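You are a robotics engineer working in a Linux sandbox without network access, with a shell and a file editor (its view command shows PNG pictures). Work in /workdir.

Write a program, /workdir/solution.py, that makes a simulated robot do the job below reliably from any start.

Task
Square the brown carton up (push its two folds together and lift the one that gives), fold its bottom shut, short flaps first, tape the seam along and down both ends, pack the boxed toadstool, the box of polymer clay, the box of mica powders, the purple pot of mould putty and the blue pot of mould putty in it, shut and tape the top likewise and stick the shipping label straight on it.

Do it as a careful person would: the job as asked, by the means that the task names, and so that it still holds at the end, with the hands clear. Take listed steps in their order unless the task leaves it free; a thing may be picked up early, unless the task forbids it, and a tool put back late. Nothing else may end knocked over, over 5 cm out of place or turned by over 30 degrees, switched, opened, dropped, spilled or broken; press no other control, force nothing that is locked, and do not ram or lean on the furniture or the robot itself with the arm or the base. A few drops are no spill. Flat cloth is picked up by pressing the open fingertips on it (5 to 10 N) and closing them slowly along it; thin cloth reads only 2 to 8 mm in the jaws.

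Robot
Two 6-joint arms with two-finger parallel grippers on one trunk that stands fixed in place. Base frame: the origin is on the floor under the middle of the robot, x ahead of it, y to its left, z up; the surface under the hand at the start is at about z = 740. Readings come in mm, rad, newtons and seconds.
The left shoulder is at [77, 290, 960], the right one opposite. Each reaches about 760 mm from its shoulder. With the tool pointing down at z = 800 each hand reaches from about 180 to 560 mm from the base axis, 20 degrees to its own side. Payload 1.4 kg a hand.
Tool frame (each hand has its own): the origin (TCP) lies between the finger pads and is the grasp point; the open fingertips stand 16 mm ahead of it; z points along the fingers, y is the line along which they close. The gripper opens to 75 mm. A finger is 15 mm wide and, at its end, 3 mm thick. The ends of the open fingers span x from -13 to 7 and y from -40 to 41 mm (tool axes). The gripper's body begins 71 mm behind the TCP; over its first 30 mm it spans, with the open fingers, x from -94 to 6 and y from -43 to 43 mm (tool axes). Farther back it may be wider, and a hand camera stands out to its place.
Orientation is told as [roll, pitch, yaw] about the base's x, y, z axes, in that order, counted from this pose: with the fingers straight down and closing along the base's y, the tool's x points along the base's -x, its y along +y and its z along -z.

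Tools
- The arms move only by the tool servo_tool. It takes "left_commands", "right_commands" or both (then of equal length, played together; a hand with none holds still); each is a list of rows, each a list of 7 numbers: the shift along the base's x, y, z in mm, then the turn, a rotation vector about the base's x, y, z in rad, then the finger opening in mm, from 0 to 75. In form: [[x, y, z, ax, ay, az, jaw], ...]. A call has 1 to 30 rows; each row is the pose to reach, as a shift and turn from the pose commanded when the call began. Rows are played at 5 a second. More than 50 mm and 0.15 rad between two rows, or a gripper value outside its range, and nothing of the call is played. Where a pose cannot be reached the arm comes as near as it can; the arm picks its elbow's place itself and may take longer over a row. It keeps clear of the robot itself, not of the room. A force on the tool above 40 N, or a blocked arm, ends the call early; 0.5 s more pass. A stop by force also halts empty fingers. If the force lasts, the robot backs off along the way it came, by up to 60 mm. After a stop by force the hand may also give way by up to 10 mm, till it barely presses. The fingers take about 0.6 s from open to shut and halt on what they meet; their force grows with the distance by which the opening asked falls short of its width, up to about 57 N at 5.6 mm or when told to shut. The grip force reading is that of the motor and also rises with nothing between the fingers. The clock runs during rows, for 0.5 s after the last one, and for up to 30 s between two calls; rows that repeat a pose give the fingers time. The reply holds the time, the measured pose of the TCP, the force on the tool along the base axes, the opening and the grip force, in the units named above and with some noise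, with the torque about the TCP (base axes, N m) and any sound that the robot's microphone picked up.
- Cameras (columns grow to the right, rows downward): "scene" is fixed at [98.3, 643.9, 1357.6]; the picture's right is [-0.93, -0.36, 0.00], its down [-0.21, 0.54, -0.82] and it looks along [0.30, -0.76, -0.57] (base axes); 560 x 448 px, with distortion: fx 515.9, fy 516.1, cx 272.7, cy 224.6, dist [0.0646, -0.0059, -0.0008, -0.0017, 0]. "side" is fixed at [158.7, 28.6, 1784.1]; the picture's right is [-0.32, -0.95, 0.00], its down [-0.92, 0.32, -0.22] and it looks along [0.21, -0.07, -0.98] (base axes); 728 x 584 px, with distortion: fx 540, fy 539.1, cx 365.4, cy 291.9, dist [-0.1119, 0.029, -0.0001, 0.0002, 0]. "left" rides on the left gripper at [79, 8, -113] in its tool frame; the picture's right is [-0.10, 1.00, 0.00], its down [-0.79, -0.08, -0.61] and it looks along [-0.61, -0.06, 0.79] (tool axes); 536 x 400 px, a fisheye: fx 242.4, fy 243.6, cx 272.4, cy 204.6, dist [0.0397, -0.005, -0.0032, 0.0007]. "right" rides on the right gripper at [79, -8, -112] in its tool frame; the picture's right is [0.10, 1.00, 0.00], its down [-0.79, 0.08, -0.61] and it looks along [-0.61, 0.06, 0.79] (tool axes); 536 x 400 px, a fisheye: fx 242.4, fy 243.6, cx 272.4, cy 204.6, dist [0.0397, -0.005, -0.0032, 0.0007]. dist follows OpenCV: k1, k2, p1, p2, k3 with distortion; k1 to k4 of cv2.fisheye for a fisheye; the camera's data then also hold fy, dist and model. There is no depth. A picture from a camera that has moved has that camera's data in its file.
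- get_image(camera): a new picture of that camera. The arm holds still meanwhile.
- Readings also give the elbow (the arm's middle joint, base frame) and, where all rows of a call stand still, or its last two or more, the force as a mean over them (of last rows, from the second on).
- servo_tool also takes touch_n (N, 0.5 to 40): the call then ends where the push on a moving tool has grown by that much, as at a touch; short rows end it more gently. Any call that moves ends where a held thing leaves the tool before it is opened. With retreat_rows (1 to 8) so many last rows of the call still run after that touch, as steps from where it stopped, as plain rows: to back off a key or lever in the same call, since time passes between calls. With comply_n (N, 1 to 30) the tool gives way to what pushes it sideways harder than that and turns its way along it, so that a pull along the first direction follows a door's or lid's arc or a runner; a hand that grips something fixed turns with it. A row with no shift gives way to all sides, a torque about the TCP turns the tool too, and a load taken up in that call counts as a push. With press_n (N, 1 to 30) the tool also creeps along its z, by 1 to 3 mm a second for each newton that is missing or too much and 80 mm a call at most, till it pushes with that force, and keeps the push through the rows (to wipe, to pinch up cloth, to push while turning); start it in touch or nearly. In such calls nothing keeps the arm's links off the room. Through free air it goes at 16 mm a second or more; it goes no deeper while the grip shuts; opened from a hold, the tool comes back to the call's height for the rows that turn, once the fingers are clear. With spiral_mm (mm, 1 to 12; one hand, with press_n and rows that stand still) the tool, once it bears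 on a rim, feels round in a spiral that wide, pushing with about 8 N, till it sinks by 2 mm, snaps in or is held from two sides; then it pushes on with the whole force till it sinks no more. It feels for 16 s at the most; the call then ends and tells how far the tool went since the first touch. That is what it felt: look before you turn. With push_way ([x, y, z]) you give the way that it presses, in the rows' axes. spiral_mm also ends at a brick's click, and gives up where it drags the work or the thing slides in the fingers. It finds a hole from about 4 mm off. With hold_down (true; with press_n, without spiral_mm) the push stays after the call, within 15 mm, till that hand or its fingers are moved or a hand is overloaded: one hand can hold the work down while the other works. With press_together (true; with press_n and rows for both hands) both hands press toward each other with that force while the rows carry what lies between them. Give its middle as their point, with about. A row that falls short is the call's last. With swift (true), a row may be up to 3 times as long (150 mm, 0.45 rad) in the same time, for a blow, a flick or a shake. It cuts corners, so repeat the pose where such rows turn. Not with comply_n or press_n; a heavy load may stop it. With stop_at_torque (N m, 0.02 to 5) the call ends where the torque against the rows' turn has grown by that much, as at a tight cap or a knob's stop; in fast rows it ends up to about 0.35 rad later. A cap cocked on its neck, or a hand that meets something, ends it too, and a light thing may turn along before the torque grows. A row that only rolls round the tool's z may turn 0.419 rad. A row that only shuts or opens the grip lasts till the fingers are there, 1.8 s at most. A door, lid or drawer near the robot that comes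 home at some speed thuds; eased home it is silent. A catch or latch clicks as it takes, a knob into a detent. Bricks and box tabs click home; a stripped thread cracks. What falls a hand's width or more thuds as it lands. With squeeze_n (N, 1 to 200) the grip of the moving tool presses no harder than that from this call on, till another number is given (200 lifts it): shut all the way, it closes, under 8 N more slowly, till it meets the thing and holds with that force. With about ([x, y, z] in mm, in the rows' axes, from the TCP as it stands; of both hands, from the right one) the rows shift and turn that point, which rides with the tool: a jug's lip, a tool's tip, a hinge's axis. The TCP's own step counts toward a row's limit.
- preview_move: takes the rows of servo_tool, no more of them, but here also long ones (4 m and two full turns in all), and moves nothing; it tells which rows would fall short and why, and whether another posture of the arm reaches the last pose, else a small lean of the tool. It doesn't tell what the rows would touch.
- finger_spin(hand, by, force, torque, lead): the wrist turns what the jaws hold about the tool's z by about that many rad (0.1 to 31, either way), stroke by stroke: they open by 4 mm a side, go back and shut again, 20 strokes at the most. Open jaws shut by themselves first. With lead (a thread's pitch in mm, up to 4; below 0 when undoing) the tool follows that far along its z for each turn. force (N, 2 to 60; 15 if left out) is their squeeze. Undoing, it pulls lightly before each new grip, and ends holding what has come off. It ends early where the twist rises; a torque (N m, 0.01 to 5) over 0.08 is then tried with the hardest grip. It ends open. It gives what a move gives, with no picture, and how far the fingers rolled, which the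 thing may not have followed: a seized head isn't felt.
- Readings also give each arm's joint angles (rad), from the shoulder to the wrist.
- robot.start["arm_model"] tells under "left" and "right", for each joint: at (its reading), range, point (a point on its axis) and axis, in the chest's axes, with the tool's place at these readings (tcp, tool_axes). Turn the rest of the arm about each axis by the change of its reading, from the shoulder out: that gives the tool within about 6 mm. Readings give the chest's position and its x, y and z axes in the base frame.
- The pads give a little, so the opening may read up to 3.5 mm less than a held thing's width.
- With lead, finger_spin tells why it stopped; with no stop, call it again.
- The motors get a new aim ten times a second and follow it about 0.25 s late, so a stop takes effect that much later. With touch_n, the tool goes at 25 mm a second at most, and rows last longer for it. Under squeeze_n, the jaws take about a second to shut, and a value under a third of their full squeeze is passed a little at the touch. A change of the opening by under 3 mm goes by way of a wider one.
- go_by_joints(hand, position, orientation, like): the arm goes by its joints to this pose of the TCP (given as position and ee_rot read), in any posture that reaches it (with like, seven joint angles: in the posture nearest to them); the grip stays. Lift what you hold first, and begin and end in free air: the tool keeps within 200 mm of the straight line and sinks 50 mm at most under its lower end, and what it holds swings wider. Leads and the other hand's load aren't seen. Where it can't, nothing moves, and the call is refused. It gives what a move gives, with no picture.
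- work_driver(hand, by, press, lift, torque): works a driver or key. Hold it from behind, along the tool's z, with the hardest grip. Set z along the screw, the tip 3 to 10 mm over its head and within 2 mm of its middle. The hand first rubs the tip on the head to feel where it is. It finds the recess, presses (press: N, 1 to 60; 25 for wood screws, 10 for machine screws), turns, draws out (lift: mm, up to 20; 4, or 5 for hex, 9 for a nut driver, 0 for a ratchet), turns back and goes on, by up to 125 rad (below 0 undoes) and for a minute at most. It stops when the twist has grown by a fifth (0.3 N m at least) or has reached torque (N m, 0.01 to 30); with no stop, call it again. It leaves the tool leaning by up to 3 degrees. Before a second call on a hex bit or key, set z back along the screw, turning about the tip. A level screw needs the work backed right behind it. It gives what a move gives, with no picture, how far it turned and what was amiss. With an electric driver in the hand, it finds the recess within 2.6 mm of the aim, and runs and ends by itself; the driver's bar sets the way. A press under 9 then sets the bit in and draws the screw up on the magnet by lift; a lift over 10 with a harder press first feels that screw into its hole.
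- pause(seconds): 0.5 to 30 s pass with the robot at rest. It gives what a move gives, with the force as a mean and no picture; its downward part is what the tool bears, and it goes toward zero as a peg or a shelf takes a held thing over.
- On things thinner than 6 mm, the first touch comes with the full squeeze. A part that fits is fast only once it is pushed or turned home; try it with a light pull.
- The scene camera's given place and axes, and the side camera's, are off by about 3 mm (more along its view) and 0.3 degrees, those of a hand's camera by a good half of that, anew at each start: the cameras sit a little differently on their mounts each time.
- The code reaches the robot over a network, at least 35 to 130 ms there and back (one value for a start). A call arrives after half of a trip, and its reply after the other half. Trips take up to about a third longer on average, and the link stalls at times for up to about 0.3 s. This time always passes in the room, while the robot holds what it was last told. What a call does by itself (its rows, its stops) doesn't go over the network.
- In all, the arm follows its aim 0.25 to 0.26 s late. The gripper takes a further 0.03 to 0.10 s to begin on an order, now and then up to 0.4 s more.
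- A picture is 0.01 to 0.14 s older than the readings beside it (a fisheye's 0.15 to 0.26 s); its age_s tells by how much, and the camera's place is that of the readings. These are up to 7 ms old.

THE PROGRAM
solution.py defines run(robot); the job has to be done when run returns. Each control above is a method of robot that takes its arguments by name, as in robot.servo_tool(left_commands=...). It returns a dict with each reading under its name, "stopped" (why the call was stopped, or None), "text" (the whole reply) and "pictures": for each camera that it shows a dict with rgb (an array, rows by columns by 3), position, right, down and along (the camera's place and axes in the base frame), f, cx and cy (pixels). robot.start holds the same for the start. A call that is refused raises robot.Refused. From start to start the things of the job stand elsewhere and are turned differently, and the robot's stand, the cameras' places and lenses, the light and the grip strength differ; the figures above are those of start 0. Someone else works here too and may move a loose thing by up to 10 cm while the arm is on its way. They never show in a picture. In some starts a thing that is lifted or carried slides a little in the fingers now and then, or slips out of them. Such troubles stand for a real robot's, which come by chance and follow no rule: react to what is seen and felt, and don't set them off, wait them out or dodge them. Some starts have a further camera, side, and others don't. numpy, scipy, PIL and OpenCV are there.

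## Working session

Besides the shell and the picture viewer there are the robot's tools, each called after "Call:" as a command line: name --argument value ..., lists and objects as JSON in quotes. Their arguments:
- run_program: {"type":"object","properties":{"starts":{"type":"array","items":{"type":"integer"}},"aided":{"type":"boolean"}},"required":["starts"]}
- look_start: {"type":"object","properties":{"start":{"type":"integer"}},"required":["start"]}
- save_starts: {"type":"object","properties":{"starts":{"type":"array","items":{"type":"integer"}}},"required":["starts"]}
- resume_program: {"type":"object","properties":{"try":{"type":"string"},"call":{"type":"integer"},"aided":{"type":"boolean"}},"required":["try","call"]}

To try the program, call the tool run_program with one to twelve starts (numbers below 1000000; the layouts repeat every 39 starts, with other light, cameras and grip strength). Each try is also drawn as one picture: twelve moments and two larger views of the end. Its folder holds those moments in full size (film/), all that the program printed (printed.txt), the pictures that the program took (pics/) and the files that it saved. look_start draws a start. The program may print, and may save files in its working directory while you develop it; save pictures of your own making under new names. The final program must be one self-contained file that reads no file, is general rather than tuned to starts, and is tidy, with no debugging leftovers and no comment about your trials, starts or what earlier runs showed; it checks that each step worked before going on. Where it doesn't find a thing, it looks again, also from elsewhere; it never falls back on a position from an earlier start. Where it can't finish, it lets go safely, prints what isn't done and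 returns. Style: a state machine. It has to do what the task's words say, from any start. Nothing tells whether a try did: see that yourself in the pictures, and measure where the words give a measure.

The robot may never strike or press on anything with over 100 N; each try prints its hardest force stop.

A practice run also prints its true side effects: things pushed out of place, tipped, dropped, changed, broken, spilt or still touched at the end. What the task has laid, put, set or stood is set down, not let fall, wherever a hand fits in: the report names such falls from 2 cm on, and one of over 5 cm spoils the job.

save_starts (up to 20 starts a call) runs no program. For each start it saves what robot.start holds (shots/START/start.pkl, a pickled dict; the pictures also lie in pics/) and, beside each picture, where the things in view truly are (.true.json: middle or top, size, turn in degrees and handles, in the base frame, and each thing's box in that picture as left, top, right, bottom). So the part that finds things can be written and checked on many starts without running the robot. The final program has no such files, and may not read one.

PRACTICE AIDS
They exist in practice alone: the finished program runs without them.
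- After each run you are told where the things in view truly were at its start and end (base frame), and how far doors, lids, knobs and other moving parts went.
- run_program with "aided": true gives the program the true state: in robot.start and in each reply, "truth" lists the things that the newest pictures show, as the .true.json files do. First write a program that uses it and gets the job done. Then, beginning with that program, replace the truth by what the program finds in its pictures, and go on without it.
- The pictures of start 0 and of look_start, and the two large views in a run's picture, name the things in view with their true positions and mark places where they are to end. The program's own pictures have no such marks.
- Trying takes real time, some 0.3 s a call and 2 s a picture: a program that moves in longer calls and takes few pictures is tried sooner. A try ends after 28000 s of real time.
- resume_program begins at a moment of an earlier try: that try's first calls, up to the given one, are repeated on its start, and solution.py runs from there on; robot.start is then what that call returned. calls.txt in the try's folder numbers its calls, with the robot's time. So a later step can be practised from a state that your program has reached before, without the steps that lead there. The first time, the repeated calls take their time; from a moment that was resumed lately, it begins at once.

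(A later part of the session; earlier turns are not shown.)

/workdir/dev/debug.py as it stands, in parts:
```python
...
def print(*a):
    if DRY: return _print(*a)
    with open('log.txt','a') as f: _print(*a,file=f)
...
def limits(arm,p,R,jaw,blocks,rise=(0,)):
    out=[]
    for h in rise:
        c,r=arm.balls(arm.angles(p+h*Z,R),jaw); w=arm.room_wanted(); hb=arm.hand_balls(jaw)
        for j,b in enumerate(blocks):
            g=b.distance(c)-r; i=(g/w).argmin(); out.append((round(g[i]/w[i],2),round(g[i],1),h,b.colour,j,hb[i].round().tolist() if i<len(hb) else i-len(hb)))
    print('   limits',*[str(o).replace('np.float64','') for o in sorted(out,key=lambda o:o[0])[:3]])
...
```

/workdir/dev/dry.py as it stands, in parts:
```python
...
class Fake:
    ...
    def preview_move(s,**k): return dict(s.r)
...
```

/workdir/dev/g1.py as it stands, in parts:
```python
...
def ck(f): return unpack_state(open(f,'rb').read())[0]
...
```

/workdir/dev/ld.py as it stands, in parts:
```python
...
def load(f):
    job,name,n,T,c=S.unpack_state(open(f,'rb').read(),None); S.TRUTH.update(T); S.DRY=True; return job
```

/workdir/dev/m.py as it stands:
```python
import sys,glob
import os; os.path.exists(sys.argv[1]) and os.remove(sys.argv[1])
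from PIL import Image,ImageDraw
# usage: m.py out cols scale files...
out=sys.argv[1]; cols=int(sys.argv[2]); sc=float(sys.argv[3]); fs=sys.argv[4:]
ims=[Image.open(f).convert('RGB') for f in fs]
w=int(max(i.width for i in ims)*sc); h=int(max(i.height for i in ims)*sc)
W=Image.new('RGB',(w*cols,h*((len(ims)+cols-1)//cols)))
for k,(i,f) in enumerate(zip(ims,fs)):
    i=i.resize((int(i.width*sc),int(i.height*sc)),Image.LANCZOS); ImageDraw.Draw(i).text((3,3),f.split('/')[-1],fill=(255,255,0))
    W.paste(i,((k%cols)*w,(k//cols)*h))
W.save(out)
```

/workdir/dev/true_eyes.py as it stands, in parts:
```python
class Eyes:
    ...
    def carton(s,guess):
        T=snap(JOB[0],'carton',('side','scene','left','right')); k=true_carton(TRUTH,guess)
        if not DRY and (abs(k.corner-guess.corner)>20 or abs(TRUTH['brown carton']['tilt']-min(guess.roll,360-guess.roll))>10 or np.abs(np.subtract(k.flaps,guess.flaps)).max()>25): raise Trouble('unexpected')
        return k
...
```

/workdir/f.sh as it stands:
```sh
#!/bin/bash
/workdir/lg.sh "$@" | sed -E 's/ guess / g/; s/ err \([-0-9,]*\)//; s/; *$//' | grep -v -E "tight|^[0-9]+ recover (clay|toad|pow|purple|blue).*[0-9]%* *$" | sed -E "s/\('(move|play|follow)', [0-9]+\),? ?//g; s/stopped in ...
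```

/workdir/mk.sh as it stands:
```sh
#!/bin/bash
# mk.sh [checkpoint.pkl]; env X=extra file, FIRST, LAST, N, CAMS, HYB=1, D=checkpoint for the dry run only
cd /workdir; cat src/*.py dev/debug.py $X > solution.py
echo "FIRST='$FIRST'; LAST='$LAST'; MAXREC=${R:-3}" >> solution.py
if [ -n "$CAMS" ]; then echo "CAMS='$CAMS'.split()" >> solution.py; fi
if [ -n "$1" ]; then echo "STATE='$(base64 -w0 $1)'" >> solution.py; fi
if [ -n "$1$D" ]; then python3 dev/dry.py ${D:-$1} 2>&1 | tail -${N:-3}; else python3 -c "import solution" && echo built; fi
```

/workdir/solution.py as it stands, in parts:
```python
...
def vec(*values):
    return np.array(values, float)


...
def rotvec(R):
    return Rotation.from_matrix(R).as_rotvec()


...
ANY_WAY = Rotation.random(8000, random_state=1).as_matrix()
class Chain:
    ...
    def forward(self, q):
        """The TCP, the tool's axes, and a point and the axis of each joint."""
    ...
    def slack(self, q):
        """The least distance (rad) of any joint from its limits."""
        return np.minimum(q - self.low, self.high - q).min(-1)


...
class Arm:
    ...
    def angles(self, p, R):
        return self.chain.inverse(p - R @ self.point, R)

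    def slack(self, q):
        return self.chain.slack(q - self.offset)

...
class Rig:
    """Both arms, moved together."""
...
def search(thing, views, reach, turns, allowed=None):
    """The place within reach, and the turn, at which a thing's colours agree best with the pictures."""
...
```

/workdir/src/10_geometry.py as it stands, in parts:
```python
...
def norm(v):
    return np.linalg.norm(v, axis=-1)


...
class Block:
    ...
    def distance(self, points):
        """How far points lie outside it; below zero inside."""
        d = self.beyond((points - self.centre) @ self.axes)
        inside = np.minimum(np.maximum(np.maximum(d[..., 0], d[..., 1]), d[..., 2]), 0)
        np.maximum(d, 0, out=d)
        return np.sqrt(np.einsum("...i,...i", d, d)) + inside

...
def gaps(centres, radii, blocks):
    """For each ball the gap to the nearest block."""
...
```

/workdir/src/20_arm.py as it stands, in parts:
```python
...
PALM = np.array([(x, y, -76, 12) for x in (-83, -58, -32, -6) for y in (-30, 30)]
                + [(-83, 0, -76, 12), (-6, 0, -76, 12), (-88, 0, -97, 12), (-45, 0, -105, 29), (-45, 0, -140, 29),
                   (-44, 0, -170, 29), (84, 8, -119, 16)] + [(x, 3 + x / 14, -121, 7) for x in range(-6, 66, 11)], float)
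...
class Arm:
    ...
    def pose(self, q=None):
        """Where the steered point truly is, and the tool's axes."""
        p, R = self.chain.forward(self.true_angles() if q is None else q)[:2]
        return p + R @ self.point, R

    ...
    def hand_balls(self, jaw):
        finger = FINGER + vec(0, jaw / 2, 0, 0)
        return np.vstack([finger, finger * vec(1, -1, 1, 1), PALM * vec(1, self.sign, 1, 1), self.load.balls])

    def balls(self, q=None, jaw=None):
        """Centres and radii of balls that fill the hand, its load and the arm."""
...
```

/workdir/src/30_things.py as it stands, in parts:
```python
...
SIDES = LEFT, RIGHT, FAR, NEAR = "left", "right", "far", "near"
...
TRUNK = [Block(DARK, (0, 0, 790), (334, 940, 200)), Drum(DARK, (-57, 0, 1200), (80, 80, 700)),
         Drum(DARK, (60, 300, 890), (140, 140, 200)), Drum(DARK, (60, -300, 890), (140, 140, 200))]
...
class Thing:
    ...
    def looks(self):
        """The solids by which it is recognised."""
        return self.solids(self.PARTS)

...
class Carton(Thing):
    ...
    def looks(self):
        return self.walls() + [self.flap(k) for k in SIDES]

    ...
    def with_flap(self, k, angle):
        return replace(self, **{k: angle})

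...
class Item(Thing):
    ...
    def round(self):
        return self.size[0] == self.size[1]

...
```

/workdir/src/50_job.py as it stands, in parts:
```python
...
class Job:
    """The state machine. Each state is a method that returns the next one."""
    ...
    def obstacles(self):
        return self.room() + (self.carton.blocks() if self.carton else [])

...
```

```bash
cd /workdir && W=300 ./f.sh 085_start7 771 876;  W=300 ./f.sh 085_start7 1148 1202; cat src/30_things.py | sed -n 1,286p | grep -v '^\s*$' | sed -n '/^class Carton/,/^class [A-BD-Z]/p' | head -130
```

```text
CK 771 pack t=1304
purple pot of mould putty right 0.56 [392.3 -42.2 790. ] [ 0.2  0.7 -0.7] [-0.1  0.7 -0.7]
107 confirm purple (259,267,0) g(-1,1,0,0) 34/54/6% 
pack: a pose is out of reach
TROUBLE [('pack', 2020), ('take', 1758), ] right hand ond out of reachapproached as far as the arm can: row 3 (row 3: the arm would meet the robot's body; short by 6.0 mm and 0.0 rad)
108 trouble bt=-5 ft=-7 lt=-10 lw=89 (469,-69,792|129,90) l(2,1,-1)w75 r(0,0,0)w74 
CK 782 recover t=1322
109 find carton r270(409,-119,129)c89[-10,-10,-7,-5] g(0,1,0,0,0,0,1,-1) 235/376/0% 
110 recover gun (343,-478,13) g(0,0,0,0) err - 60/109/0% 
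112 find blue (502,223,0) g(-47,41,0,0) err NONE 11/128/70% 
113 find blue (502,223,0) g(-47,41,0,0) err NONE 11/128/70% 63/110/6% 39/102/14% 
114 find blue (502,223,0) g(-47,41,0,0) err NONE 10/116/67% 
115 find blue (502,223,0) g(-47,41,0,0) 10/116/67% 76/127/4% 55/119/23% 
116 find blue (502,223,0) g(0,0,0,0) 89/127/5% 
118 find carton r270(409,-119,129)c89[-10,-10,-7,-5] g(0,1,0,1,0,0,1,-1) 303/495/1% 
CK 838 pack t=1395
purple pot of mould putty right 0.61 [392.4 -43.4 790. ] [ 0.2  0.7 -0.7] [-0.2  0.7 -0.7]
119 confirm purple (259,267,0) g(0,0,0,0) 37/54/6% 
pack: a pose is out of reach
TROUBLE [('pack', 2020), ('take', 1758), ] right hand ond out of reachapproached as far as the arm can: row 3 (row 3: the arm would meet the robot's body; short by 7.0 mm and 0.0 rad)
120 trouble bt=-5 ft=-7 lt=-10 lw=89 (469,-69,792|129,90) l(-2,0,1)w75 r(0,0,0)w74 
CK 850 recover t=1417
121 find carton r270(409,-119,129)c89[-10,-10,-7,-5] g(1,0,0,0,0,2,-1,-1) 232/372/0% 
122 recover gun (344,-478,14) g(0,0,0,0) err - 67/115/0% 
125 find carton r270(409,-119,129)c89[-10,-10,-7,-5] g(1,0,0,1,0,2,1,-1) 303/479/1% 
CK 876 pack t=1447
CK 1148 take_label t=1887
168 find printer (522,-336,0) g(0,0,0,0) 386/409/0% 
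  label 0.20 20 25 -1
169 confirm printer (522,-336,0) g(0,0,0,0) 256/285/0% 
170 peeled bt=90 ft=90 lt=90 lw=89 rt=90 (469,-66,792|127,90) l(0,0,-3)w75 r(1,0,1)w0 
CK 1169 lay_label t=1927
171 see_load label (441,-101,1) g(1,-7,-2,0) err - 97/107/0% 
  in hand [1.1 2.2 4.2] [-0.4  9.3  1.7]
172 laid bt=90 ft=90 lt=90 lw=89 rt=90 (469,-66,792|127,90) l(0,0,-1)w75 r(0,-1,7)w0 
lay_label: a pose is out of reach
TROUBLE [('lay_label', 2090), ] right hand o hand out of reachapproached as far as the arm can: row 9 (row 9: the arm would meet the other arm; short by 5.0 mm and 0.0 rad)
173 trouble bt=90 ft=90 lt=90 lw=89 rt=90 (469,-67,792|127,90) l(4,-4,4)w0 r(0,0,0)w9 
CK 1188 recover t=1964
recover: a pose is out of reach
TROUBLE [('recover', 1273), ('let_go', 1255), ('back_off', 1269), ] right hand ohand out of reachapproached as far as the arm can: row 5 (row 5: the arm would meet the other arm; short by 10.0 mm and 0.0 rad)
174 trouble bt=90 ft=90 lt=90 lw=89 rt=90 (469,-67,792|127,90) l(0,0,-4)w10 r(0,0,0)w19 
CK 1195 recover t=1972
recover: a pose is out of reach
TROUBLE [('recover', 1273), ('let_go', 1255), ('back_off', 1269), ] left hand ouand out of reachapproached as far as the arm can: row 3 (row 3: the arm would meet the other arm; short by 8.0 mm and 0.017 rad)
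175 trouble bt=90 ft=90 lt=90 lw=89 rt=90 (469,-67,792|127,90) l(0,0,0)w20 r(0,0,1)w28 
CK 1200 recover t=1977
Not done: sticking the label on, putting the tape gun back
class Carton(Thing):
    """The opened carton, with the angle between its walls and how far the four flaps at its upper end are folded in.
    Its axes point toward its left end, toward its bottom, and across."""
    corner: float = 90.0
    left: float = 0.0
    right: float = 0.0
    far: float = 0.0
    near: float = 0.0
    name = "carton"
    @property
    def middle(self):
        below = 127 if self.roll < ON_ITS_BACK else 52.5
        return vec(self.x, self.y, TABLE + (75 * sin(self.corner) + 3.5) * abs(cos(self.roll)) + below * abs(sin(self.roll)))
    @property
    def up(self):
        """The direction toward the end that is worked on."""
        return self.axes[:, 1] * (1 if self.roll < ON_ITS_BACK else -1)
    @property
    def across(self):
        """The direction of the short walls."""
        return self.axes @ vec(-cos(self.corner), 0, sin(self.corner)) * (1 if self.roll < ON_ITS_BACK else -1)
    def frame(self):
        """The middle of the upper end, the direction toward the left end, and that toward the far side."""
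        t = self.axes[:, 0]
        return self.middle + 50.5 * Z, t, np.cross(t, Z)
    def side(self, k):
        """A wall's middle, its outward normal and its width."""
        t, bottom, _ = self.axes.T
        offset, along, width = (107 * t, self.across, 154) if k in (LEFT, RIGHT) else (77 * self.across, t, 214)
        offset = offset if k in (LEFT, FAR) else -offset
        out = np.cross(along, bottom)
        return self.middle + offset, out * np.sign(out @ offset), width
    def on_flap(self, k, angle, radius, gap=0.0):
        """A point on the middle line of an upper flap at that angle, and the flap's outward normal."""
        (middle, out, _), up = self.side(k), self.up
        normal = out * cos(angle) + up * sin(angle)
        hinge = middle + (47 if k in (LEFT, RIGHT) else 50.5) * up
        return hinge + radius * (up * cos(angle) - out * sin(angle)) + gap * normal, normal
    def walls(self):
        up, ends = self.up, (-127 if self.roll < ON_ITS_BACK else -50.5, 50.5)
        return [Block(BROWN, middle + np.mean(ends) * up, (4, np.ptp(ends), width),
                      np.column_stack([out, up, np.cross(out, up)])) for middle, out, width in map(self.side, SIDES)]
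    def body(self):
        return self.walls() + [Block(BROWN, self.middle, (170, 101, 120), self.axes)]
    def flap(self, k, angle=None):
        middle, normal = self.on_flap(k, getattr(self, k) if angle is None else angle, 38)
        _, out, width = self.side(k)
        along = np.cross(self.up, out)
        return Block(BROWN, middle, (4, width - 6, 76), np.column_stack([normal, along, np.cross(normal, along)]))
    def looks(self):
        return self.walls() + [self.flap(k) for k in SIDES]
    def blocks(self):
        return self.looks() + self.body()[4:]
    def bulk(self):
        low, high = -127 if self.roll < ON_ITS_BACK else -50.5, 50.5 + 76 * cos(max(self.far, self.near))
        return [Block(BROWN, self.middle + (low + high) / 2 * self.up + s * self.across,
                      (217, high - low, 53 * sin(self.corner)), self.axes) for s in (-52, 0, 52)]
    def postures(self):
        if self.roll == LYING:
            poses = [Flat(self.x, self.y, self.heading), *[replace(self, corner=a) for a in (25, 50, 78)]]
        elif self.roll == BOTTOM_UP:
            poses = [self, Carton(self.x, self.y, self.heading, corner=self.corner)]
        else:
            poses = [replace(self, roll=UPRIGHT), replace(self, roll=ON_ITS_BACK)]
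        return [(pose, range(-90, 90, 6)) for pose in poses]
    def with_flap(self, k, angle):
        return replace(self, **{k: angle})
    def flattened(self):
        x, y, _ = self.at((75 * cos(self.corner) - 75) * X)
        return Flat(x, y, self.heading)
    def shut(self):
        return replace(self, **dict.fromkeys(SIDES, 90))
    def sheared(self, corner, held):
        """What it becomes when the angle between its walls changes while one wall stays."""
        x, y, _ = self.middle + self.side(held)[0] - replace(self, corner=corner).side(held)[0]
        return replace(self, x=x, y=y, corner=corner)
    def on_the_way(self, goal, count):
        return [replace(self, **{name: getattr(self, name) * (1 - s) + getattr(goal, name) * s
                                 for name in ("x", "y", "heading", "roll")}) for s in np.linspace(0, 1, count)]
class Flat(Thing):
```

```bash
cd /workdir && cat dev/g1.py; grep -n -A3 "^TRUNK\|^UNEXPLORED" src/*.py; cat > /tmp/a.py <<'E'
import sys; sys.path.insert(0,'dev')
from g1 import *
for f in ('085_start17/ck_306','085_start17/ck_419','085_start7/ck_1188','085_start7/ck_1195','085_start7/ck_1200','085_start7/ck_782','085_start7/ck_850','085_start7/ck_416'):
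    j=ck('runs/'+f+'.pkl'); L,R=j.rig.arms
    (a,ra),(b,rb)=L.balls(),R.balls()
    d=norm(a[:,None]-b)-ra[:,None]-rb; i,k=np.unravel_index(d.argmin(),d.shape)
    nm=lambda arm,i: (arm.hand_balls(arm.width)[i].round().tolist() if i<len(arm.hand_balls(0)) else 'limb%d'%(i-len(arm.hand_balls(0))))
    g=gaps(b,rb,TRUNK)
    print(f,'gap %.0f'%d.min(),nm(L,i),nm(R,k),'trunk %.0f'%g.min(),nm(R,g.argmin()),b[g.argmin()], 'off',np.degrees(L.offset),np.degrees(R.offset))
E
python3 /tmp/a.py; grep -h -o -E "the arm would meet the [a-z' ]+|joint [0-9] at its end|the arm is stretched" runs/0[7-8]*/log.txt | sort | uniq -c
```

```text
import os; os.environ['OMP_NUM_THREADS']=os.environ['OPENBLAS_NUM_THREADS']='1'
import sys; sys.path.insert(0,'/workdir')
import solution as S
from solution import *
S.DRY=True
def ck(f): return unpack_state(open(f,'rb').read())[0]
def name(a,i):
    hb=a.hand_balls(a.width); return hb[i].round().tolist() if i<len(hb) else 'limb%d'%(i-len(hb))
if __name__=='__main__':
  for f in sys.argv[1:]:
    j=ck(f); print(f,show(j.carton))
    for which in ('true','aim'):
        (c1,r1),(c2,r2)=[a.balls(a.true_angles() if which=='true' else a.aim) for a in j.rig.arms]
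        d=norm(c1[:,None]-c2)-r1[:,None]-r2
        for k in np.argsort(d.ravel())[:3]:
            i,k=np.unravel_index(k,d.shape); print('  ',which,'%.0f'%d[i,k],name(j.left,i),name(j.right,k),c2[k])
        g=gaps(c2,r2,TRUNK[:3]); print('   trunk',g.min(),name(j.right,g.argmin()),'slack',j.right.slack(j.right.aim), np.degrees(j.right.true_angles()-j.right.aim), np.degrees(j.right.aim))
src/30_things.py:7:TRUNK = [Block(DARK, (0, 0, 790), (334, 940, 200)), Drum(DARK, (-57, 0, 1200), (80, 80, 700)),
src/30_things.py-8-         Drum(DARK, (60, 300, 890), (140, 140, 200)), Drum(DARK, (60, -300, 890), (140, 140, 200))]
src/30_things.py:9:UNEXPLORED = [Block(DARK, (600, 0, TABLE), (1000, 2000, 200))]
src/30_things.py-10-
src/30_things.py-11-
src/30_things.py-12-@dataclass(eq=False)
085_start17/ck_306 gap 32 [-6.0, -30.0, -76.0, 12.0] [79.0, -27.0, 45.0, 58.0] trunk 77 limb9 [  58.6 -279.9 1104.5] off [-0.3 -0.  -0.1  1.2 -0.6  0.3] [ 0.  -0.9  0.2 -1.6  0.8  3.4]
085_start17/ck_419 gap 30 [-6.0, -30.0, -76.0, 12.0] [80.0, -27.0, 42.0, 58.0] trunk 76 limb9 [  58.3 -283.1 1104.4] off [-0.3 -0.  -0.1  1.2 -0.6  0.3] [ 0.  -0.9  0.2 -1.6  0.8  3.4]
085_start7/ck_1188 gap 29 limb7 limb2 trunk 57 limb9 [ 136.1 -204.2 1069.3] off [-0.4 -0.2 -0.6 -2.9 -2.5 -1.4] [-0.  -0.3 -0.3  5.7  1.1 -1.9]
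085_start7/ck_1195 gap 23 limb7 limb2 trunk 58 limb9 [ 133.  -209.5 1073.7] off [-0.4 -0.2 -0.6 -2.9 -2.5 -1.4] [-0.  -0.3 -0.3  5.7  1.1 -1.9]
085_start7/ck_1200 gap 24 limb6 limb2 trunk 58 limb9 [ 133.  -209.5 1073.7] off [-0.4 -0.2 -0.6 -2.9 -2.5 -1.4] [-0.  -0.3 -0.3  5.7  1.1 -1.9]
085_start7/ck_782 gap 164 [84.0, 8.0, -119.0, 16.0] limb0 trunk 23 [-8.0, 49.0, -54.0, 12.0] [202.3 245.8 854.5] off [-0.4 -0.2 -0.6 -2.9 -2.5 -1.4] [-0.  -0.3 -0.3  5.7  1.1 -1.9]
085_start7/ck_850 gap 166 [84.0, 8.0, -119.0, 16.0] limb0 trunk 23 [-8.0, 49.0, -54.0, 12.0] [202.1 244.1 851.8] off [-0.4 -0.2 -0.6 -2.9 -2.5 -1.4] [-0.  -0.3 -0.3  5.7  1.1 -1.9]
085_start7/ck_416 gap 267 limb2 limb3 trunk 70 limb9 [  79.1 -296.  1097.9] off [-0.4 -0.2 -0.6 -2.9 -2.5 -1.4] [-0.  -0.3 -0.3  5.7  1.1 -1.9]
      2 joint 4 at its end
      2 the arm is stretched
     12 the arm would meet the other arm
      7 the arm would meet the robot's body
```

```bash
cd /workdir && cp -r src old/src_v8 && cat > /tmp/pv.py <<'E'

import pickle, re, time
def note(*a): pass
def run(robot):
    rig=Rig(robot); rng=np.random.default_rng(1); out=[]; t0=time.time()
    def rows(arm,Q):
        P,R=arm.nominal.forward(Q)[:2]
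        return [np.r_[p-arm.sent[0],rotvec(r@arm.sent[1].T),jaw].tolist() for p,r in zip(P,R)]
    def pv(G,s):
        try: r=robot.preview_move(**{a.side+'_commands':rows(a,a.q+np.outer(s,g-a.q)) for a,g in zip(rig.arms,G)})
        except robot.Refused as e: return None,str(e)
        m=re.search(r"rows? (\d+)[^;\n]*?would meet the (other arm|robot's body)",r['text'])
        return m,r['text']
    for i in range(520):
        G=[]; jaw=[0,75][i%3==0]; body=i%4==3
        c=vec(400,-60,900)+rng.normal(size=3)*(50,60,30)
        for a in rig.arms:
            while True:
                p=c+rng.normal(size=3)*(60,70,25)
                if body: p=vec(rng.uniform(100,200),rng.uniform(-300,330),rng.uniform(770,950)) if a.sign<0 else vec(330,480,1050)
                q=a.angles(p,ANY_WAY[rng.integers(0,8000,300)]); ok=np.flatnonzero((a.slack(q)>.1)&(a.chain.forward(q)[1][:,2,2]<-.1))
                if len(ok): G.append(q[ok[0]]); break
        s=np.arange(1,31)/30; m,t=pv(G,s)
        if i<6: print(t[:700],'\n')
        if m:
            k=int(m[1])-1; lo=s[k]-1/30
            s=np.r_[np.linspace(0,lo,19)[1:],np.linspace(lo,s[k],13)[1:]]; m,t=pv(G,s)
            if m and int(m[1])>18:
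                x=s[int(m[1])-1]-1/720; out.append((m[2],jaw,[a.q+x*(g-a.q) for a,g in zip(rig.arms,G)]))
        if time.time()-t0>400: break
    print(i,len(out)); pickle.dump(out,open('guard.pkl','wb'))
E
cat src/10* src/20* /tmp/pv.py > solution.py; python3 -c "import solution"
```

```text
(no output)
```

Call:
run_program --starts '[0]' --aided true

```text
start 0: the program ran to its end; ended at 67 s after 763 calls; force stops 0; side effects: none; picture: runs/086_start0/film.png
truly, at the start (base frame, mm): brown carton middle [304.0, -113.0, 742.0], turned -85.0 degrees; boxed toadstool middle [444.0, 34.0, 761.0], turned -29.0 degrees; brown carton inside top [260.0, -116.0, 818.0], turned -85.0 degrees; box of polymer clay middle [561.0, 48.0, 757.0], turned -9.0 degrees; box of mica powders middle [473.0, 170.0, 756.0], turned 106.0 degrees; pot of mould putty middle [385.0, 164.0, 761.0], turned 79.0 degrees; pot of mould putty middle [298.0, 50.0, 761.0], turned 152.0 degrees; shipping label middle [606.0, -346.0, 815.0], turned -109.0 degrees; brown carton back wall middle [316.0, -262.0, 751.0], turned to 178.0 degrees (shut 90.0, open 0.0); brown carton back top flap middle [405.0, -255.0, 751.0], turned to 0.0 degrees (shut 90.0, open 0.0); brown carton front top flap middle [393.0, -106.0, 742.0], turned to 0.0 degrees (shut 90.0, open 0.0); brown carton left wall middle [302.0, -83.0, 748.0], turned to 2.0 degrees (shut 90.0, open 0.0); brown carton back bottom flap middle [228.0, -269.0, 751.0], turned to 0.0 degrees (shut 90.0, open 0.0); brown carton left top flap middle [386.0, -76.0, 748.0], turned to 0.0 degrees (shut 90.0, open 0.0); brown carton front bottom flap middle [216.0, -120.0, 742.0], turned to 0.0 degrees (shut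 90.0, open 0.0); brown carton left bottom flap middle [217.0, -90.0, 748.0], turned to 0.0 degrees (shut 90.0, open 0.0)
truly, at the end (base frame, mm): brown carton middle [304.0, -113.0, 742.0], turned -85.0 degrees; boxed toadstool middle [444.0, 34.0, 761.0], turned -29.0 degrees; brown carton inside top [260.0, -116.0, 818.0], turned -85.0 degrees; box of polymer clay middle [561.0, 48.0, 757.0], turned -9.0 degrees; box of mica powders middle [473.0, 170.0, 756.0], turned 106.0 degrees; pot of mould putty middle [385.0, 164.0, 761.0], turned 79.0 degrees; pot of mould putty middle [298.0, 50.0, 761.0], turned 152.0 degrees; shipping label middle [606.0, -346.0, 815.0], turned -109.0 degrees; brown carton back wall middle [316.0, -262.0, 751.0], turned to 178.0 degrees (shut 90.0, open 0.0); brown carton back top flap middle [405.0, -255.0, 751.0], turned to 0.0 degrees (shut 90.0, open 0.0); brown carton front top flap middle [393.0, -106.0, 742.0], turned to 0.0 degrees (shut 90.0, open 0.0); brown carton left wall middle [302.0, -83.0, 748.0], turned to 2.0 degrees (shut 90.0, open 0.0); brown carton back bottom flap middle [228.0, -269.0, 751.0], turned to 0.0 degrees (shut 90.0, open 0.0); brown carton left top flap middle [386.0, -76.0, 748.0], turned to 0.0 degrees (shut 90.0, open 0.0); brown carton front bottom flap middle [216.0, -120.0, 742.0], turned to 0.0 degrees (shut 90.0, open 0.0); brown carton left bottom flap middle [217.0, -90.0, 748.0], turned to 0.0 degrees (shut 90.0, open 0.0)
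truly, parts that move: brown carton back wall turns from 90 (shut) to 0 (open) degrees: 178 at the start, 178 to 178 on the way, 178 at the end; brown carton back top flap turns from 90 (shut) to 0 (open) degrees: 0 at the start, 0 to 0 on the way, 0 at the end; brown carton front top flap turns from 90 (shut) to 0 (open) degrees: 0 at the start, 0 to 0 on the way, 0 at the end; brown carton left wall turns from 90 (shut) to 0 (open) degrees: 2 at the start, 2 to 2 on the way, 2 at the end; brown carton back bottom flap turns from 90 (shut) to 0 (open) degrees: 0 at the start, 0 to 0 on the way, 0 at the end; brown carton left top flap turns from 90 (shut) to 0 (open) degrees: 0 at the start, 0 to 0 on the way, 0 at the end; brown carton front bottom flap turns from 90 (shut) to 0 (open) degrees: 0 at the start, 0 to 0 on the way, 0 at the end; brown carton left bottom flap turns from 90 (shut) to 0 (open) degrees: 0 at the start, 0 to 0 on the way, 0 at the end
every row is in reach 

every row is in reach 

every row is in reach 

right hand would fall short: row 24, 25, 26, 27, 28, 29, 30 (row 24: the arm would meet the robot's body; short by 13.0 mm and 0.035 rad; no clear posture reaches the last pose from here) 

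every row is in reach 

every row is in reach 

519 103
```

```bash
cd /workdir && ./mk.sh && cat > /tmp/a.py <<'E'
import sys; sys.path.insert(0,'dev')
from g1 import *
import pickle, collections
j=ck('runs/085_start0/ck_77.pkl'); L,R=j.rig.arms
for a in (L,R): a.chain=a.nominal
D=pickle.load(open('runs/086_start0/guard.pkl','rb'))
def part(i):
    return 'fing%d'%(i%14) if i<28 else 'palm%d'%(i-28) if i<28+len(PALM) else 'limb%d'%(i-28-len(PALM))
o=[];b=[]
for why,jaw,(ql,qr) in D:
    (a,ra),(c,rc)=L.balls(ql,jaw),R.balls(qr,jaw)
    if 'other' in why:
        d=norm(a[:,None]-c)-ra[:,None]-rc; i,k=np.unravel_index(d.argmin(),d.shape); o.append((round(d.min()),jaw,part(i),part(k)))
    else:
        g=np.array([t.distance(c)-rc for t in TRUNK]); t,k=np.unravel_index(g.argmin(),g.shape); b.append((t,round(g.min()),part(k),c[k].round().astype(int).tolist()))
print('; '.join('%d j%d %s-%s'%x for x in sorted(o)))
print('; '.join('T%d %d %s %s'%x for x in sorted(b)))
E
python3 /tmp/a.py
```

```text
built
-21 j0 palm14-palm5; -17 j0 palm10-fing10; -17 j0 palm8-palm6; -13 j0 limb0-limb0; -9 j75 fing10-palm2; -8 j0 limb0-palm14; -5 j0 palm4-fing12; -5 j75 limb0-palm14; -3 j75 limb1-limb0; -2 j0 palm14-limb0; 0 j0 limb0-limb1; 0 j0 limb0-palm20; 1 j0 fing10-palm0; 4 j75 limb9-limb0; 10 j0 palm0-limb0; 18 j0 limb9-limb0; 22 j0 limb9-limb0; 42 j0 limb9-limb0; 46 j0 palm13-limb0; 51 j0 limb9-limb0
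T0 -37 palm14 [137, 143, 869]; T0 -36 palm14 [137, -358, 870]; T0 -34 palm14 [141, 12, 872]; T0 -27 palm14 [91, -34, 879]; T0 -22 fing1 [147, 151, 869]; T0 -21 fing2 [147, 114, 873]; T0 -19 palm14 [162, -58, 887]; T0 -19 palm14 [164, -396, 868]; T0 -18 fing0 [151, -159, 871]; T0 -18 palm14 [101, -117, 888]; T0 -18 palm14 [165, -157, 870]; T0 -17 fing0 [97, -216, 875]; T0 -17 fing10 [104, -81, 885]; T0 -17 palm14 [76, 181, 889]; T0 -15 fing10 [162, 20, 887]; T0 -15 fing6 [156, 98, 866]; T0 -14 fing10 [134, -91, 888]; T0 -14 fing10 [165, 55, 884]; T0 -14 fing10 [165, 142, 870]; T0 -13 palm14 [170, -427, 863]; T0 -12 fing0 [157, 195, 868]; T0 -12 fing3 [160, 121, 876]; T0 -12 palm14 [100, -17, 894]; T0 -11 fing13 [168, 243, 879]; T0 -11 palm10 [168, 183, 885]; T0 -11 palm20 [154, -26, 886]; T0 -10 fing5 [169, -43, 866]; T0 -9 fing0 [150, -228, 883]; T0 -9 fing2 [162, -48, 879]; T0 -9 fing6 [162, 227, 882]; T0 -7 fing3 [164, -139, 888]; T0 -7 palm0 [172, 215, 889]; T0 -6 fing0 [163, -5, 853]; T0 -6 fing1 [127, -73, 886]; T0 -6 palm14 [177, -76, 865]; T0 -6 palm14 [177, 119, 875]; T0 -5 palm14 [178, 42, 868]; T0 -4 palm14 [92, 222, 902]; T0 -4 palm14 [179, 136, 860]; T0 -4 palm6 [171, -46, 898]; T0 -3 fing1 [166, -4, 785]; T0 -3 fing1 [166, 59, 847]; T0 -3 fing4 [172, -118, 885]; T0 -3 fing8 [171, 101, 885]; T0 -3 palm14 [180, -61, 851]; T0 -2 fing1 [167, -5, 792]; T0 -2 fing1 [167, 153, 831]; T0 -2 fing5 [177, 131, 870]; T0 -1 palm6 [168, -96, 901]; T0 0 fing10 [179, 40, 856]; T0 1 fing4 [169, 180, 899]; T0 1 palm2 [180, 61, 890]; T0 1 palm6 [169, 29, 902]; T0 2 palm0 [181, 127, 890]; T0 2 palm18 [172, 104, 897]; T0 3 palm0 [181, 52, 895]; T0 4 palm4 [183, -3, 890]; T0 6 fing6 [177, 71, 889]; T0 6 palm6 [185, -137, 847]; T0 8 fing10 [184, 124, 901]; T0 9 palm6 [188, 80, 873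]; T0 11 palm4 [187, -122, 901]; T0 12 palm4 [191, 59, 893]; T0 13 palm14 [187, -147, 910]; T0 14 fing9 [190, -28, 899]; T0 15 palm6 [194, -90, 888]; T0 19 fing1 [188, -266, 806]; T0 20 fing0 [189, 104, 810]; T0 24 palm0 [178, -127, 924]; T0 29 fing0 [198, -107, 840]; T1 -15 limb0 [7, 1, 1032]; T1 -14 limb0 [8, 2, 1013]; T1 -7 limb0 [15, -5, 1015]; T1 -7 limb7 [12, 3, 1133]; T1 -3 limb0 [8, -39, 1031]; T1 2 limb0 [-6, -62, 1038]; T1 2 limb2 [26, 14, 1103]; T3 -6 palm14 [126, -338, 997]; T3 17 palm7 [154, -328, 999]; T3 57 limb9 [136, -231, 1079]; T3 58 limb9 [147, -253, 1082]; T3 63 limb9 [133, -255, 1089]; T3 70 limb9 [120, -275, 1098]
```

```bash
cd /workdir && d=runs/085_start7; python3 dev/m.py /tmp/m.png 2 1 $d/s018_bent_scene.png $d/s030_bent_scene.png $d/s042_trouble_scene.png $d/s173_trouble_scene.png
```

```text
(no output)
```

View /tmp/m.png

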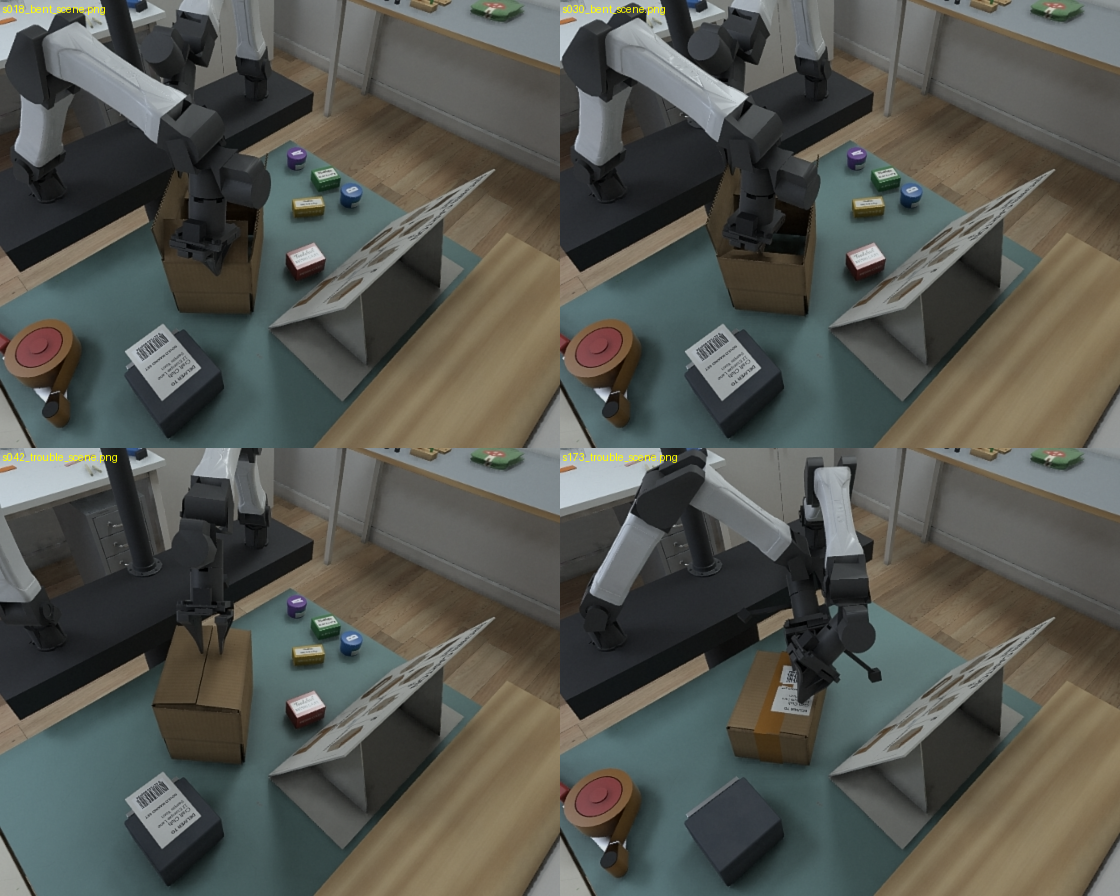

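```bash
cd /workdir && cat dev/dry.py; cat > /tmp/x.py <<'E'
_pf=Job.push_flap
def pf(self,arm,k,steps):
    for a,p,R,_ in steps:
        b=self.carton.with_flap(k,a); print('%d'%a,R[:,2],R[:,0],'slack %.2f'%arm.slack(arm.angles(p,R))); limits(arm,p,R,0,[x for i,x in enumerate(b.looks()) if i!=4+SIDES.index(k)])
    raise SystemExit
Job.push_flap=pf
E
X=/tmp/x.py N=24 D=runs/085_start7/ck_179.pkl ./mk.sh | cut -c1-150
```

```text
import os; os.environ['OMP_NUM_THREADS']=os.environ['OPENBLAS_NUM_THREADS']='1'
import sys,pickle,numpy as np,time,base64
sys.path.insert(0,'/workdir'); import solution as S
class Fake:
    class Refused(Exception): pass
    def __init__(s):
        s.start=pickle.load(open(f'/workdir/shots/1/start.pkl','rb')); s.r=dict(s.start); s.r['text']='heard: rip'
        s.ch={}; s.cmd={}; s.q={}
        for d in S.unpack_state(base64.b64decode(S.STATE),None)[0].rig.arms: s.ch[d.side]=d.nominal; s.cmd[d.side]=d.sent; s.r[d.side+"_joint angles"]=np.insert(d.q,2,0)
    def servo_tool(s,**k):
        for a in s.ch:
            if a+'_commands' in k:
                p,R=s.cmd[a]; arm=getattr(S.JOB[0],a)
                for row in k[a+'_commands']:
                    s.cmd[a]=(p+row[:3],S.rot(row[3:6])@R)
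                s.q[a]=arm.aim-arm.offset-arm.FLEX*sum(arm.torques(arm.aim,arm.push))
                s.r[a+'_joint angles']=np.insert(s.q[a],2,0); s.r[a+'_grip_width']=row[6]; s.r[a+'_position']=s.cmd[a][0]
                s.r[a+'_ee_rot']=S.Rotation.from_matrix(s.cmd[a][1]@S.DOWN).as_euler('xyz'); n=len(k[a+'_commands'])
        s.r['time']+=n/5+.5
        return dict(s.r)
    def pause(s,seconds): s.r['time']+=seconds; return dict(s.r)
    def get_image(s,camera):
        j=S.JOB[0]; c=j.eyes.cameras[camera]; v=S.View.__new__(S.View); v.p,R=c.place(c.arm and c.arm.true_angles(),0*c.error)
        things=[j.table,j.carton,*j.things(),*j.packed]+[j.label]*bool(j.label) if j.slots else s.world
        for a in j.rig.arms:
            if a.load.thing:
                p,M=a.pose(); M=M@a.load.axes.T; x,y,z=p-M@a.load.point; things.append(S.replace(a.load.thing,x=x,y=y,level=z,heading=0,posture=M))
        col=v.cast(c.grid.reshape(-1,3)@R.T,[b for t in things for b in t.looks()])[0].reshape(c.grid.shape[:2])
        pal=np.array([np.exp([S.TINTS.get(k,[(0,0)])[0][0],0,S.TINTS.get(k,[(0,0)])[0][1]])*{S.WHITE:200,S.DARK:40,S.UNSEEN:60}.get(k,105)-8 for k in range(11)])
        return dict(pictures={camera:dict(rgb=S.cv2.resize(np.uint8(pal[col]),c.shape))})
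    def preview_move(s,**k): return dict(s.r)
    def go_by_joints(s,**k): return dict(s.r)
files=[os.path.abspath(f) for f in sys.argv[1:]]; os.makedirs('/tmp/dry',exist_ok=True); os.chdir('/tmp/dry'); S.DRY=True; S.check_grip=lambda *a:0
for ck in files:
    print('==',ck[9:]); S.STATE=base64.b64encode(open(ck,'rb').read()); f=Fake()
    if os.environ.get('RENDER'):
        S.RENDER=True; st=S.unpack_state(open(ck,'rb').read(),S.Counted(f,0,{})); j=st[0]
        if os.environ['RENDER']=='2':
            f.world=[j.table,j.carton,*j.things()]; S.STATE=base64.b64encode(S.pack_state((S.Job(j.rig.robot),'survey',0,{},0)))
    t=time.time(); S.run(f); print('time %d cpu %d'%(f.r['time'],time.time()-t))
== runs/085_start7/ck_179.pkl
-7 [ 0.3 -0.3 -0.9] [-0.4  0.8 -0.4] slack 0.41
   limits ((3.46), (50.2), 0, 2, 6, [-6.0, -30.0, -76.0, 12.0]) ((6.34), (101.5), 0, 2, 5, [84.0, -8.0, -119.0, 16.0]) ((6.49), (103.8), 0, 2, 4, [84.
6 [ 0.3 -0.3 -0.9] [-0.4  0.8 -0.4] slack 0.39
   limits ((3.6), (52.3), 0, 2, 6, [-6.0, -30.0, -76.0, 12.0]) ((6.39), (102.2), 0, 2, 5, [84.0, -8.0, -119.0, 16.0]) ((6.55), (104.9), 0, 2, 4, [84.0
21 [ 0.3 -0.3 -0.9] [-0.4  0.8 -0.4] slack 0.38
   limits ((3.52), (51.1), 0, 2, 6, [-6.0, -30.0, -76.0, 12.0]) ((6.33), (101.2), 0, 2, 5, [84.0, -8.0, -119.0, 16.0]) ((6.53), (104.5), 0, 2, 4, [84.
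35 [ 0.3 -0.3 -0.9] [-0.4  0.8 -0.4] slack 0.39
   limits ((3.19), (46.3), 0, 2, 6, [-6.0, -30.0, -76.0, 12.0]) ((6.15), (89.3), 0, 2, 5, [-6.0, 30.0, -76.0, 12.0]) ((6.38), (102.2), 0, 2, 4, [84.0,
49 [ 0.3 -0.3 -0.9] [-0.4  0.8 -0.4] slack 0.41
   limits ((2.63), (38.2), 0, 2, 6, [-6.0, -30.0, -76.0, 12.0]) ((5.79), (84.0), 0, 2, 5, [-6.0, 30.0, -76.0, 12.0]) ((6.05), (96.7), 0, 2, 4, [84.0, 
64 [ 0.3 -0.3 -0.9] [-0.4  0.8 -0.4] slack 0.44
   limits ((2.16), (31.4), 0, 2, 6, [-6.0, -30.0, -76.0, 12.0]) ((4.9), (71.2), 0, 2, 5, [-6.0, 30.0, -76.0, 12.0]) ((5.4), (86.4), 0, 2, 4, [84.0, -8
78 [ 0.3 -0.3 -0.9] [-0.4  0.8 -0.4] slack 0.43
   limits ((1.95), (28.2), 0, 2, 6, [-6.0, -30.0, -76.0, 12.0]) ((4.03), (58.6), 0, 2, 5, [-6.0, 30.0, -76.0, 12.0]) ((4.6), (73.7), 0, 2, 4, [84.0, -
92 [ 0.3 -0.3 -0.9] [-0.4  0.8 -0.4] slack 0.42
   limits ((1.85), (29.7), 0, 2, 6, [-58.0, -30.0, -76.0, 12.0]) ((3.28), (47.6), 0, 2, 5, [-6.0, 30.0, -76.0, 12.0]) ((3.72), (59.5), 0, 2, 4, [84.0,
107 [ 0.3 -0.3 -0.9] [-0.4  0.8 -0.4] slack 0.42
   limits ((1.78), (28.5), 0, 2, 6, [-58.0, -30.0, -76.0, 12.0]) ((2.76), (40.1), 0, 2, 5, [-6.0, 30.0, -76.0, 12.0]) ((3.05), (48.8), 0, 2, 4, [84.0,
121 [ 0.2 -0.3 -0.9] [-0.5  0.8 -0.4] slack 0.45
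   limits ((1.74), (27.9), 0, 2, 6, [-83.0, -30.0, -76.0, 12.0]) ((2.18), (47.9), 0, 2, 5, np.int64(0)) ((2.6), (41.5), 0, 2, 4, [84.0, -8.0, -119.0, 
136 [ 0.1 -0.3 -1. ] [-0.5  0.8 -0.3] slack 0.41
   limits ((1.42), (13.2), 0, 2, 1, [-46.0, 6.0, -28.0, 7.0]) ((1.49), (32.7), 0, 2, 5, np.int64(0)) ((1.99), (31.8), 0, 2, 6, [-83.0, -30.0, -76.0, 1
```

```bash
cd /workdir && ./mk.sh && python3 dev/g1.py runs/085_start7/ck_416.pkl | tail -1; cat > /tmp/x.py <<'E'
_fo=Rig.follow
def fo(self,arm,route,jaw,speed):
    print(arm.side,np.degrees(arm.aim),arm.p,*['\n    %s %s'%(np.degrees(q),arm.pose(q)[0]) for q in route]); _fo(self,arm,route,jaw,speed)
Rig.follow=fo
E
X=/tmp/x.py LAST=turn_over N=40 D=runs/085_start7/ck_399.pkl ./mk.sh | head -9 | cut -c1-150; sed -n 411,417p runs/085_start7/calls.txt
```

```text
built
   trunk 169.87259595370801 limb9 slack 0.47259928199006396 [0. 0. 0. 0. 0. 0.] [-48.8  -7.6 117.2  -1.2  62.8 -11.4]
== runs/085_start7/ck_399.pkl
right [-37.9 -20.7 100.9  60.2  88.   -2.2] [ 303.7 -465.6 1089.2] 
    [-50.1  -8.7 112.2  50.1  79.8  28.9] [ 313.4 -498.9  989.3] 
    [-62.3   3.2 123.5  40.1  71.5  60. ] [ 296.1 -520.1  898.8] 
    [-74.5  15.1 134.7  30.   63.2  91.1] [ 260.1 -522.1  821.7]
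right [-74.5   8.7 131.   40.2  63.2  91.1] [ 459.1 -504.6  863. ] 
    [-47.2   0.1  93.   31.5  33.1 100.7] [ 553.3 -322.8 1303.3] 
    [-33.    2.8 101.5  15.6  53.3 -68.5] [ 560.7 -606.2  926.9] 
    [ -6.2  -1.9 106.8  21.9  48.9 -31.3] [ 490.5 -234.7  857.5]
411 681.8 s servo_tool
412 685.3 s servo_tool
413 689.2 s servo_tool
414 690.3 s pause
415 691.2 s go_by_joints
416 691.3 s get_image
417 692.5 s pause
```

```bash
cd /workdir && ./mk.sh && cat > /tmp/a.py <<'E'
import sys; sys.path.insert(0,'dev')
from g1 import *
j=ck('runs/085_start7/ck_416.pkl'); a=j.right
c,r=a.balls(); n=len(a.hand_balls(0)); k=len(a.load.balls)
print(np.c_[c,r][n-k:n].round().tolist(), a.force, a.width); print(gaps(c,r,j.obstacles()).min(), j.eyes.cameras['scene'].mount[0], j.table.x,j.table.y)
E
python3 /tmp/a.py; grep -h -A1 "arm was blocked" runs/0[6-8]*/log.txt | grep TROUBLE | cut -c1-120; grep "^TROUBLE" runs/085_start7/log.txt | head -1 | cut -c100-400; ls runs/085_start7/pics | grep -E "^4(1|2)" | tr '\n' ' '; sed -n '/^class Gun/,/^class /p' src/30_things.py
```

```text
built
[[464.0, -570.0, 887.0, 27.0], [450.0, -585.0, 928.0, 27.0], [426.0, -615.0, 993.0, 58.0], [414.0, -575.0, 1119.0, 20.0], [406.0, -570.0, 1166.0, 20.0]] [ 1.1  0.2 -1.9] 21.8
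69.87259595370801 [ 871.6 -420.4 1500.9] 164.30531994051626 339.5934846077943
TROUBLE [('recover', 1202), ('let_go', 1185), ('back_off', 1198), ('move', 460), ('play', 503)] stopped in row 5 (right 
TROUBLE [('fold_long_flaps', 1645), ('move', 461), ('play', 506)] stopped in rstopped in row 15 (left hand): the arm was
TROUBLE [('fold_long_flaps', 1645), ('move', 461), ('play', 506)] stopped in rstopped in row 15 (left hand): the arm was
TROUBLE [('fold_long_flaps', 1645), ('move', 461), ('play', 506)] stopped in rstopped in row 15 (left hand): the arm was
TROUBLE [('fold_long_flaps', 1645), ('move', 461), ('play', 506)] stopped in rstopped in row 15 (left hand): the arm was
TROUBLE [('fold_long_flaps', 1697), ('plough_near_flap', 1718), ('move', 478), ('play', 523)] stopped in rstopped in row
TROUBLE [('place_carton', 1894), ('convey', 1886), ('move', 478), ('play', 523)] stopped in rstopped in row 28 (left han
TROUBLE [('tape', 1864), ('go', 1349), ('follow', 487), ('play', 523)] stopped in rstopped in row 14 (right hand): the a
4 (right hand): the arm was blocked; the commanded pose is now the measured one
414_scene.json 414_scene.png 415_right.json 415_right.png 416_left.json 416_left.png 417_side.json 417_side.png 422_scene.json 422_scene.png 423_right.json 423_right.png 424_side.json 424_side.png 426_scene.json 426_scene.png 428_scene.json 428_scene.png 429_right.json 429_right.png class Gun(Thing):
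    """The tape gun on its side. Its frame has the origin under the roll's middle, x along the handle toward the nose."""
    PARTS = [(Drum, ORANGE, (0, 0, 28.7), (108, 108, 48.5), LEVEL), (Drum, RED, (0, 0, 28.7), (75.7, 75.7, 51), LEVEL),
             (Block, RED, (-124, -27, 28), (128, 20.5, 29), LEVEL)]
    GRIP, ROLLER = vec(-92, -27, 26.7), vec(105, -60, 28)
    name, width, leeway, mass, balance = "tape gun", 22, 43, 0.45, vec(-19, -12, 29)
    balls = np.array([(105, -60, 29, 27), (65, -40, 29, 27), (0, 0, 29, 58), (-130, -27, 29, 20), (-178, -27, 29, 20)], float)

    def blocks(self):
        return self.solids(self.PARTS[::2] + [(Block, DARK, (75, -44, 29), (92, 26, 58), turn(Z, -28))])


@dataclass(eq=False)
class Item(Thing):
```

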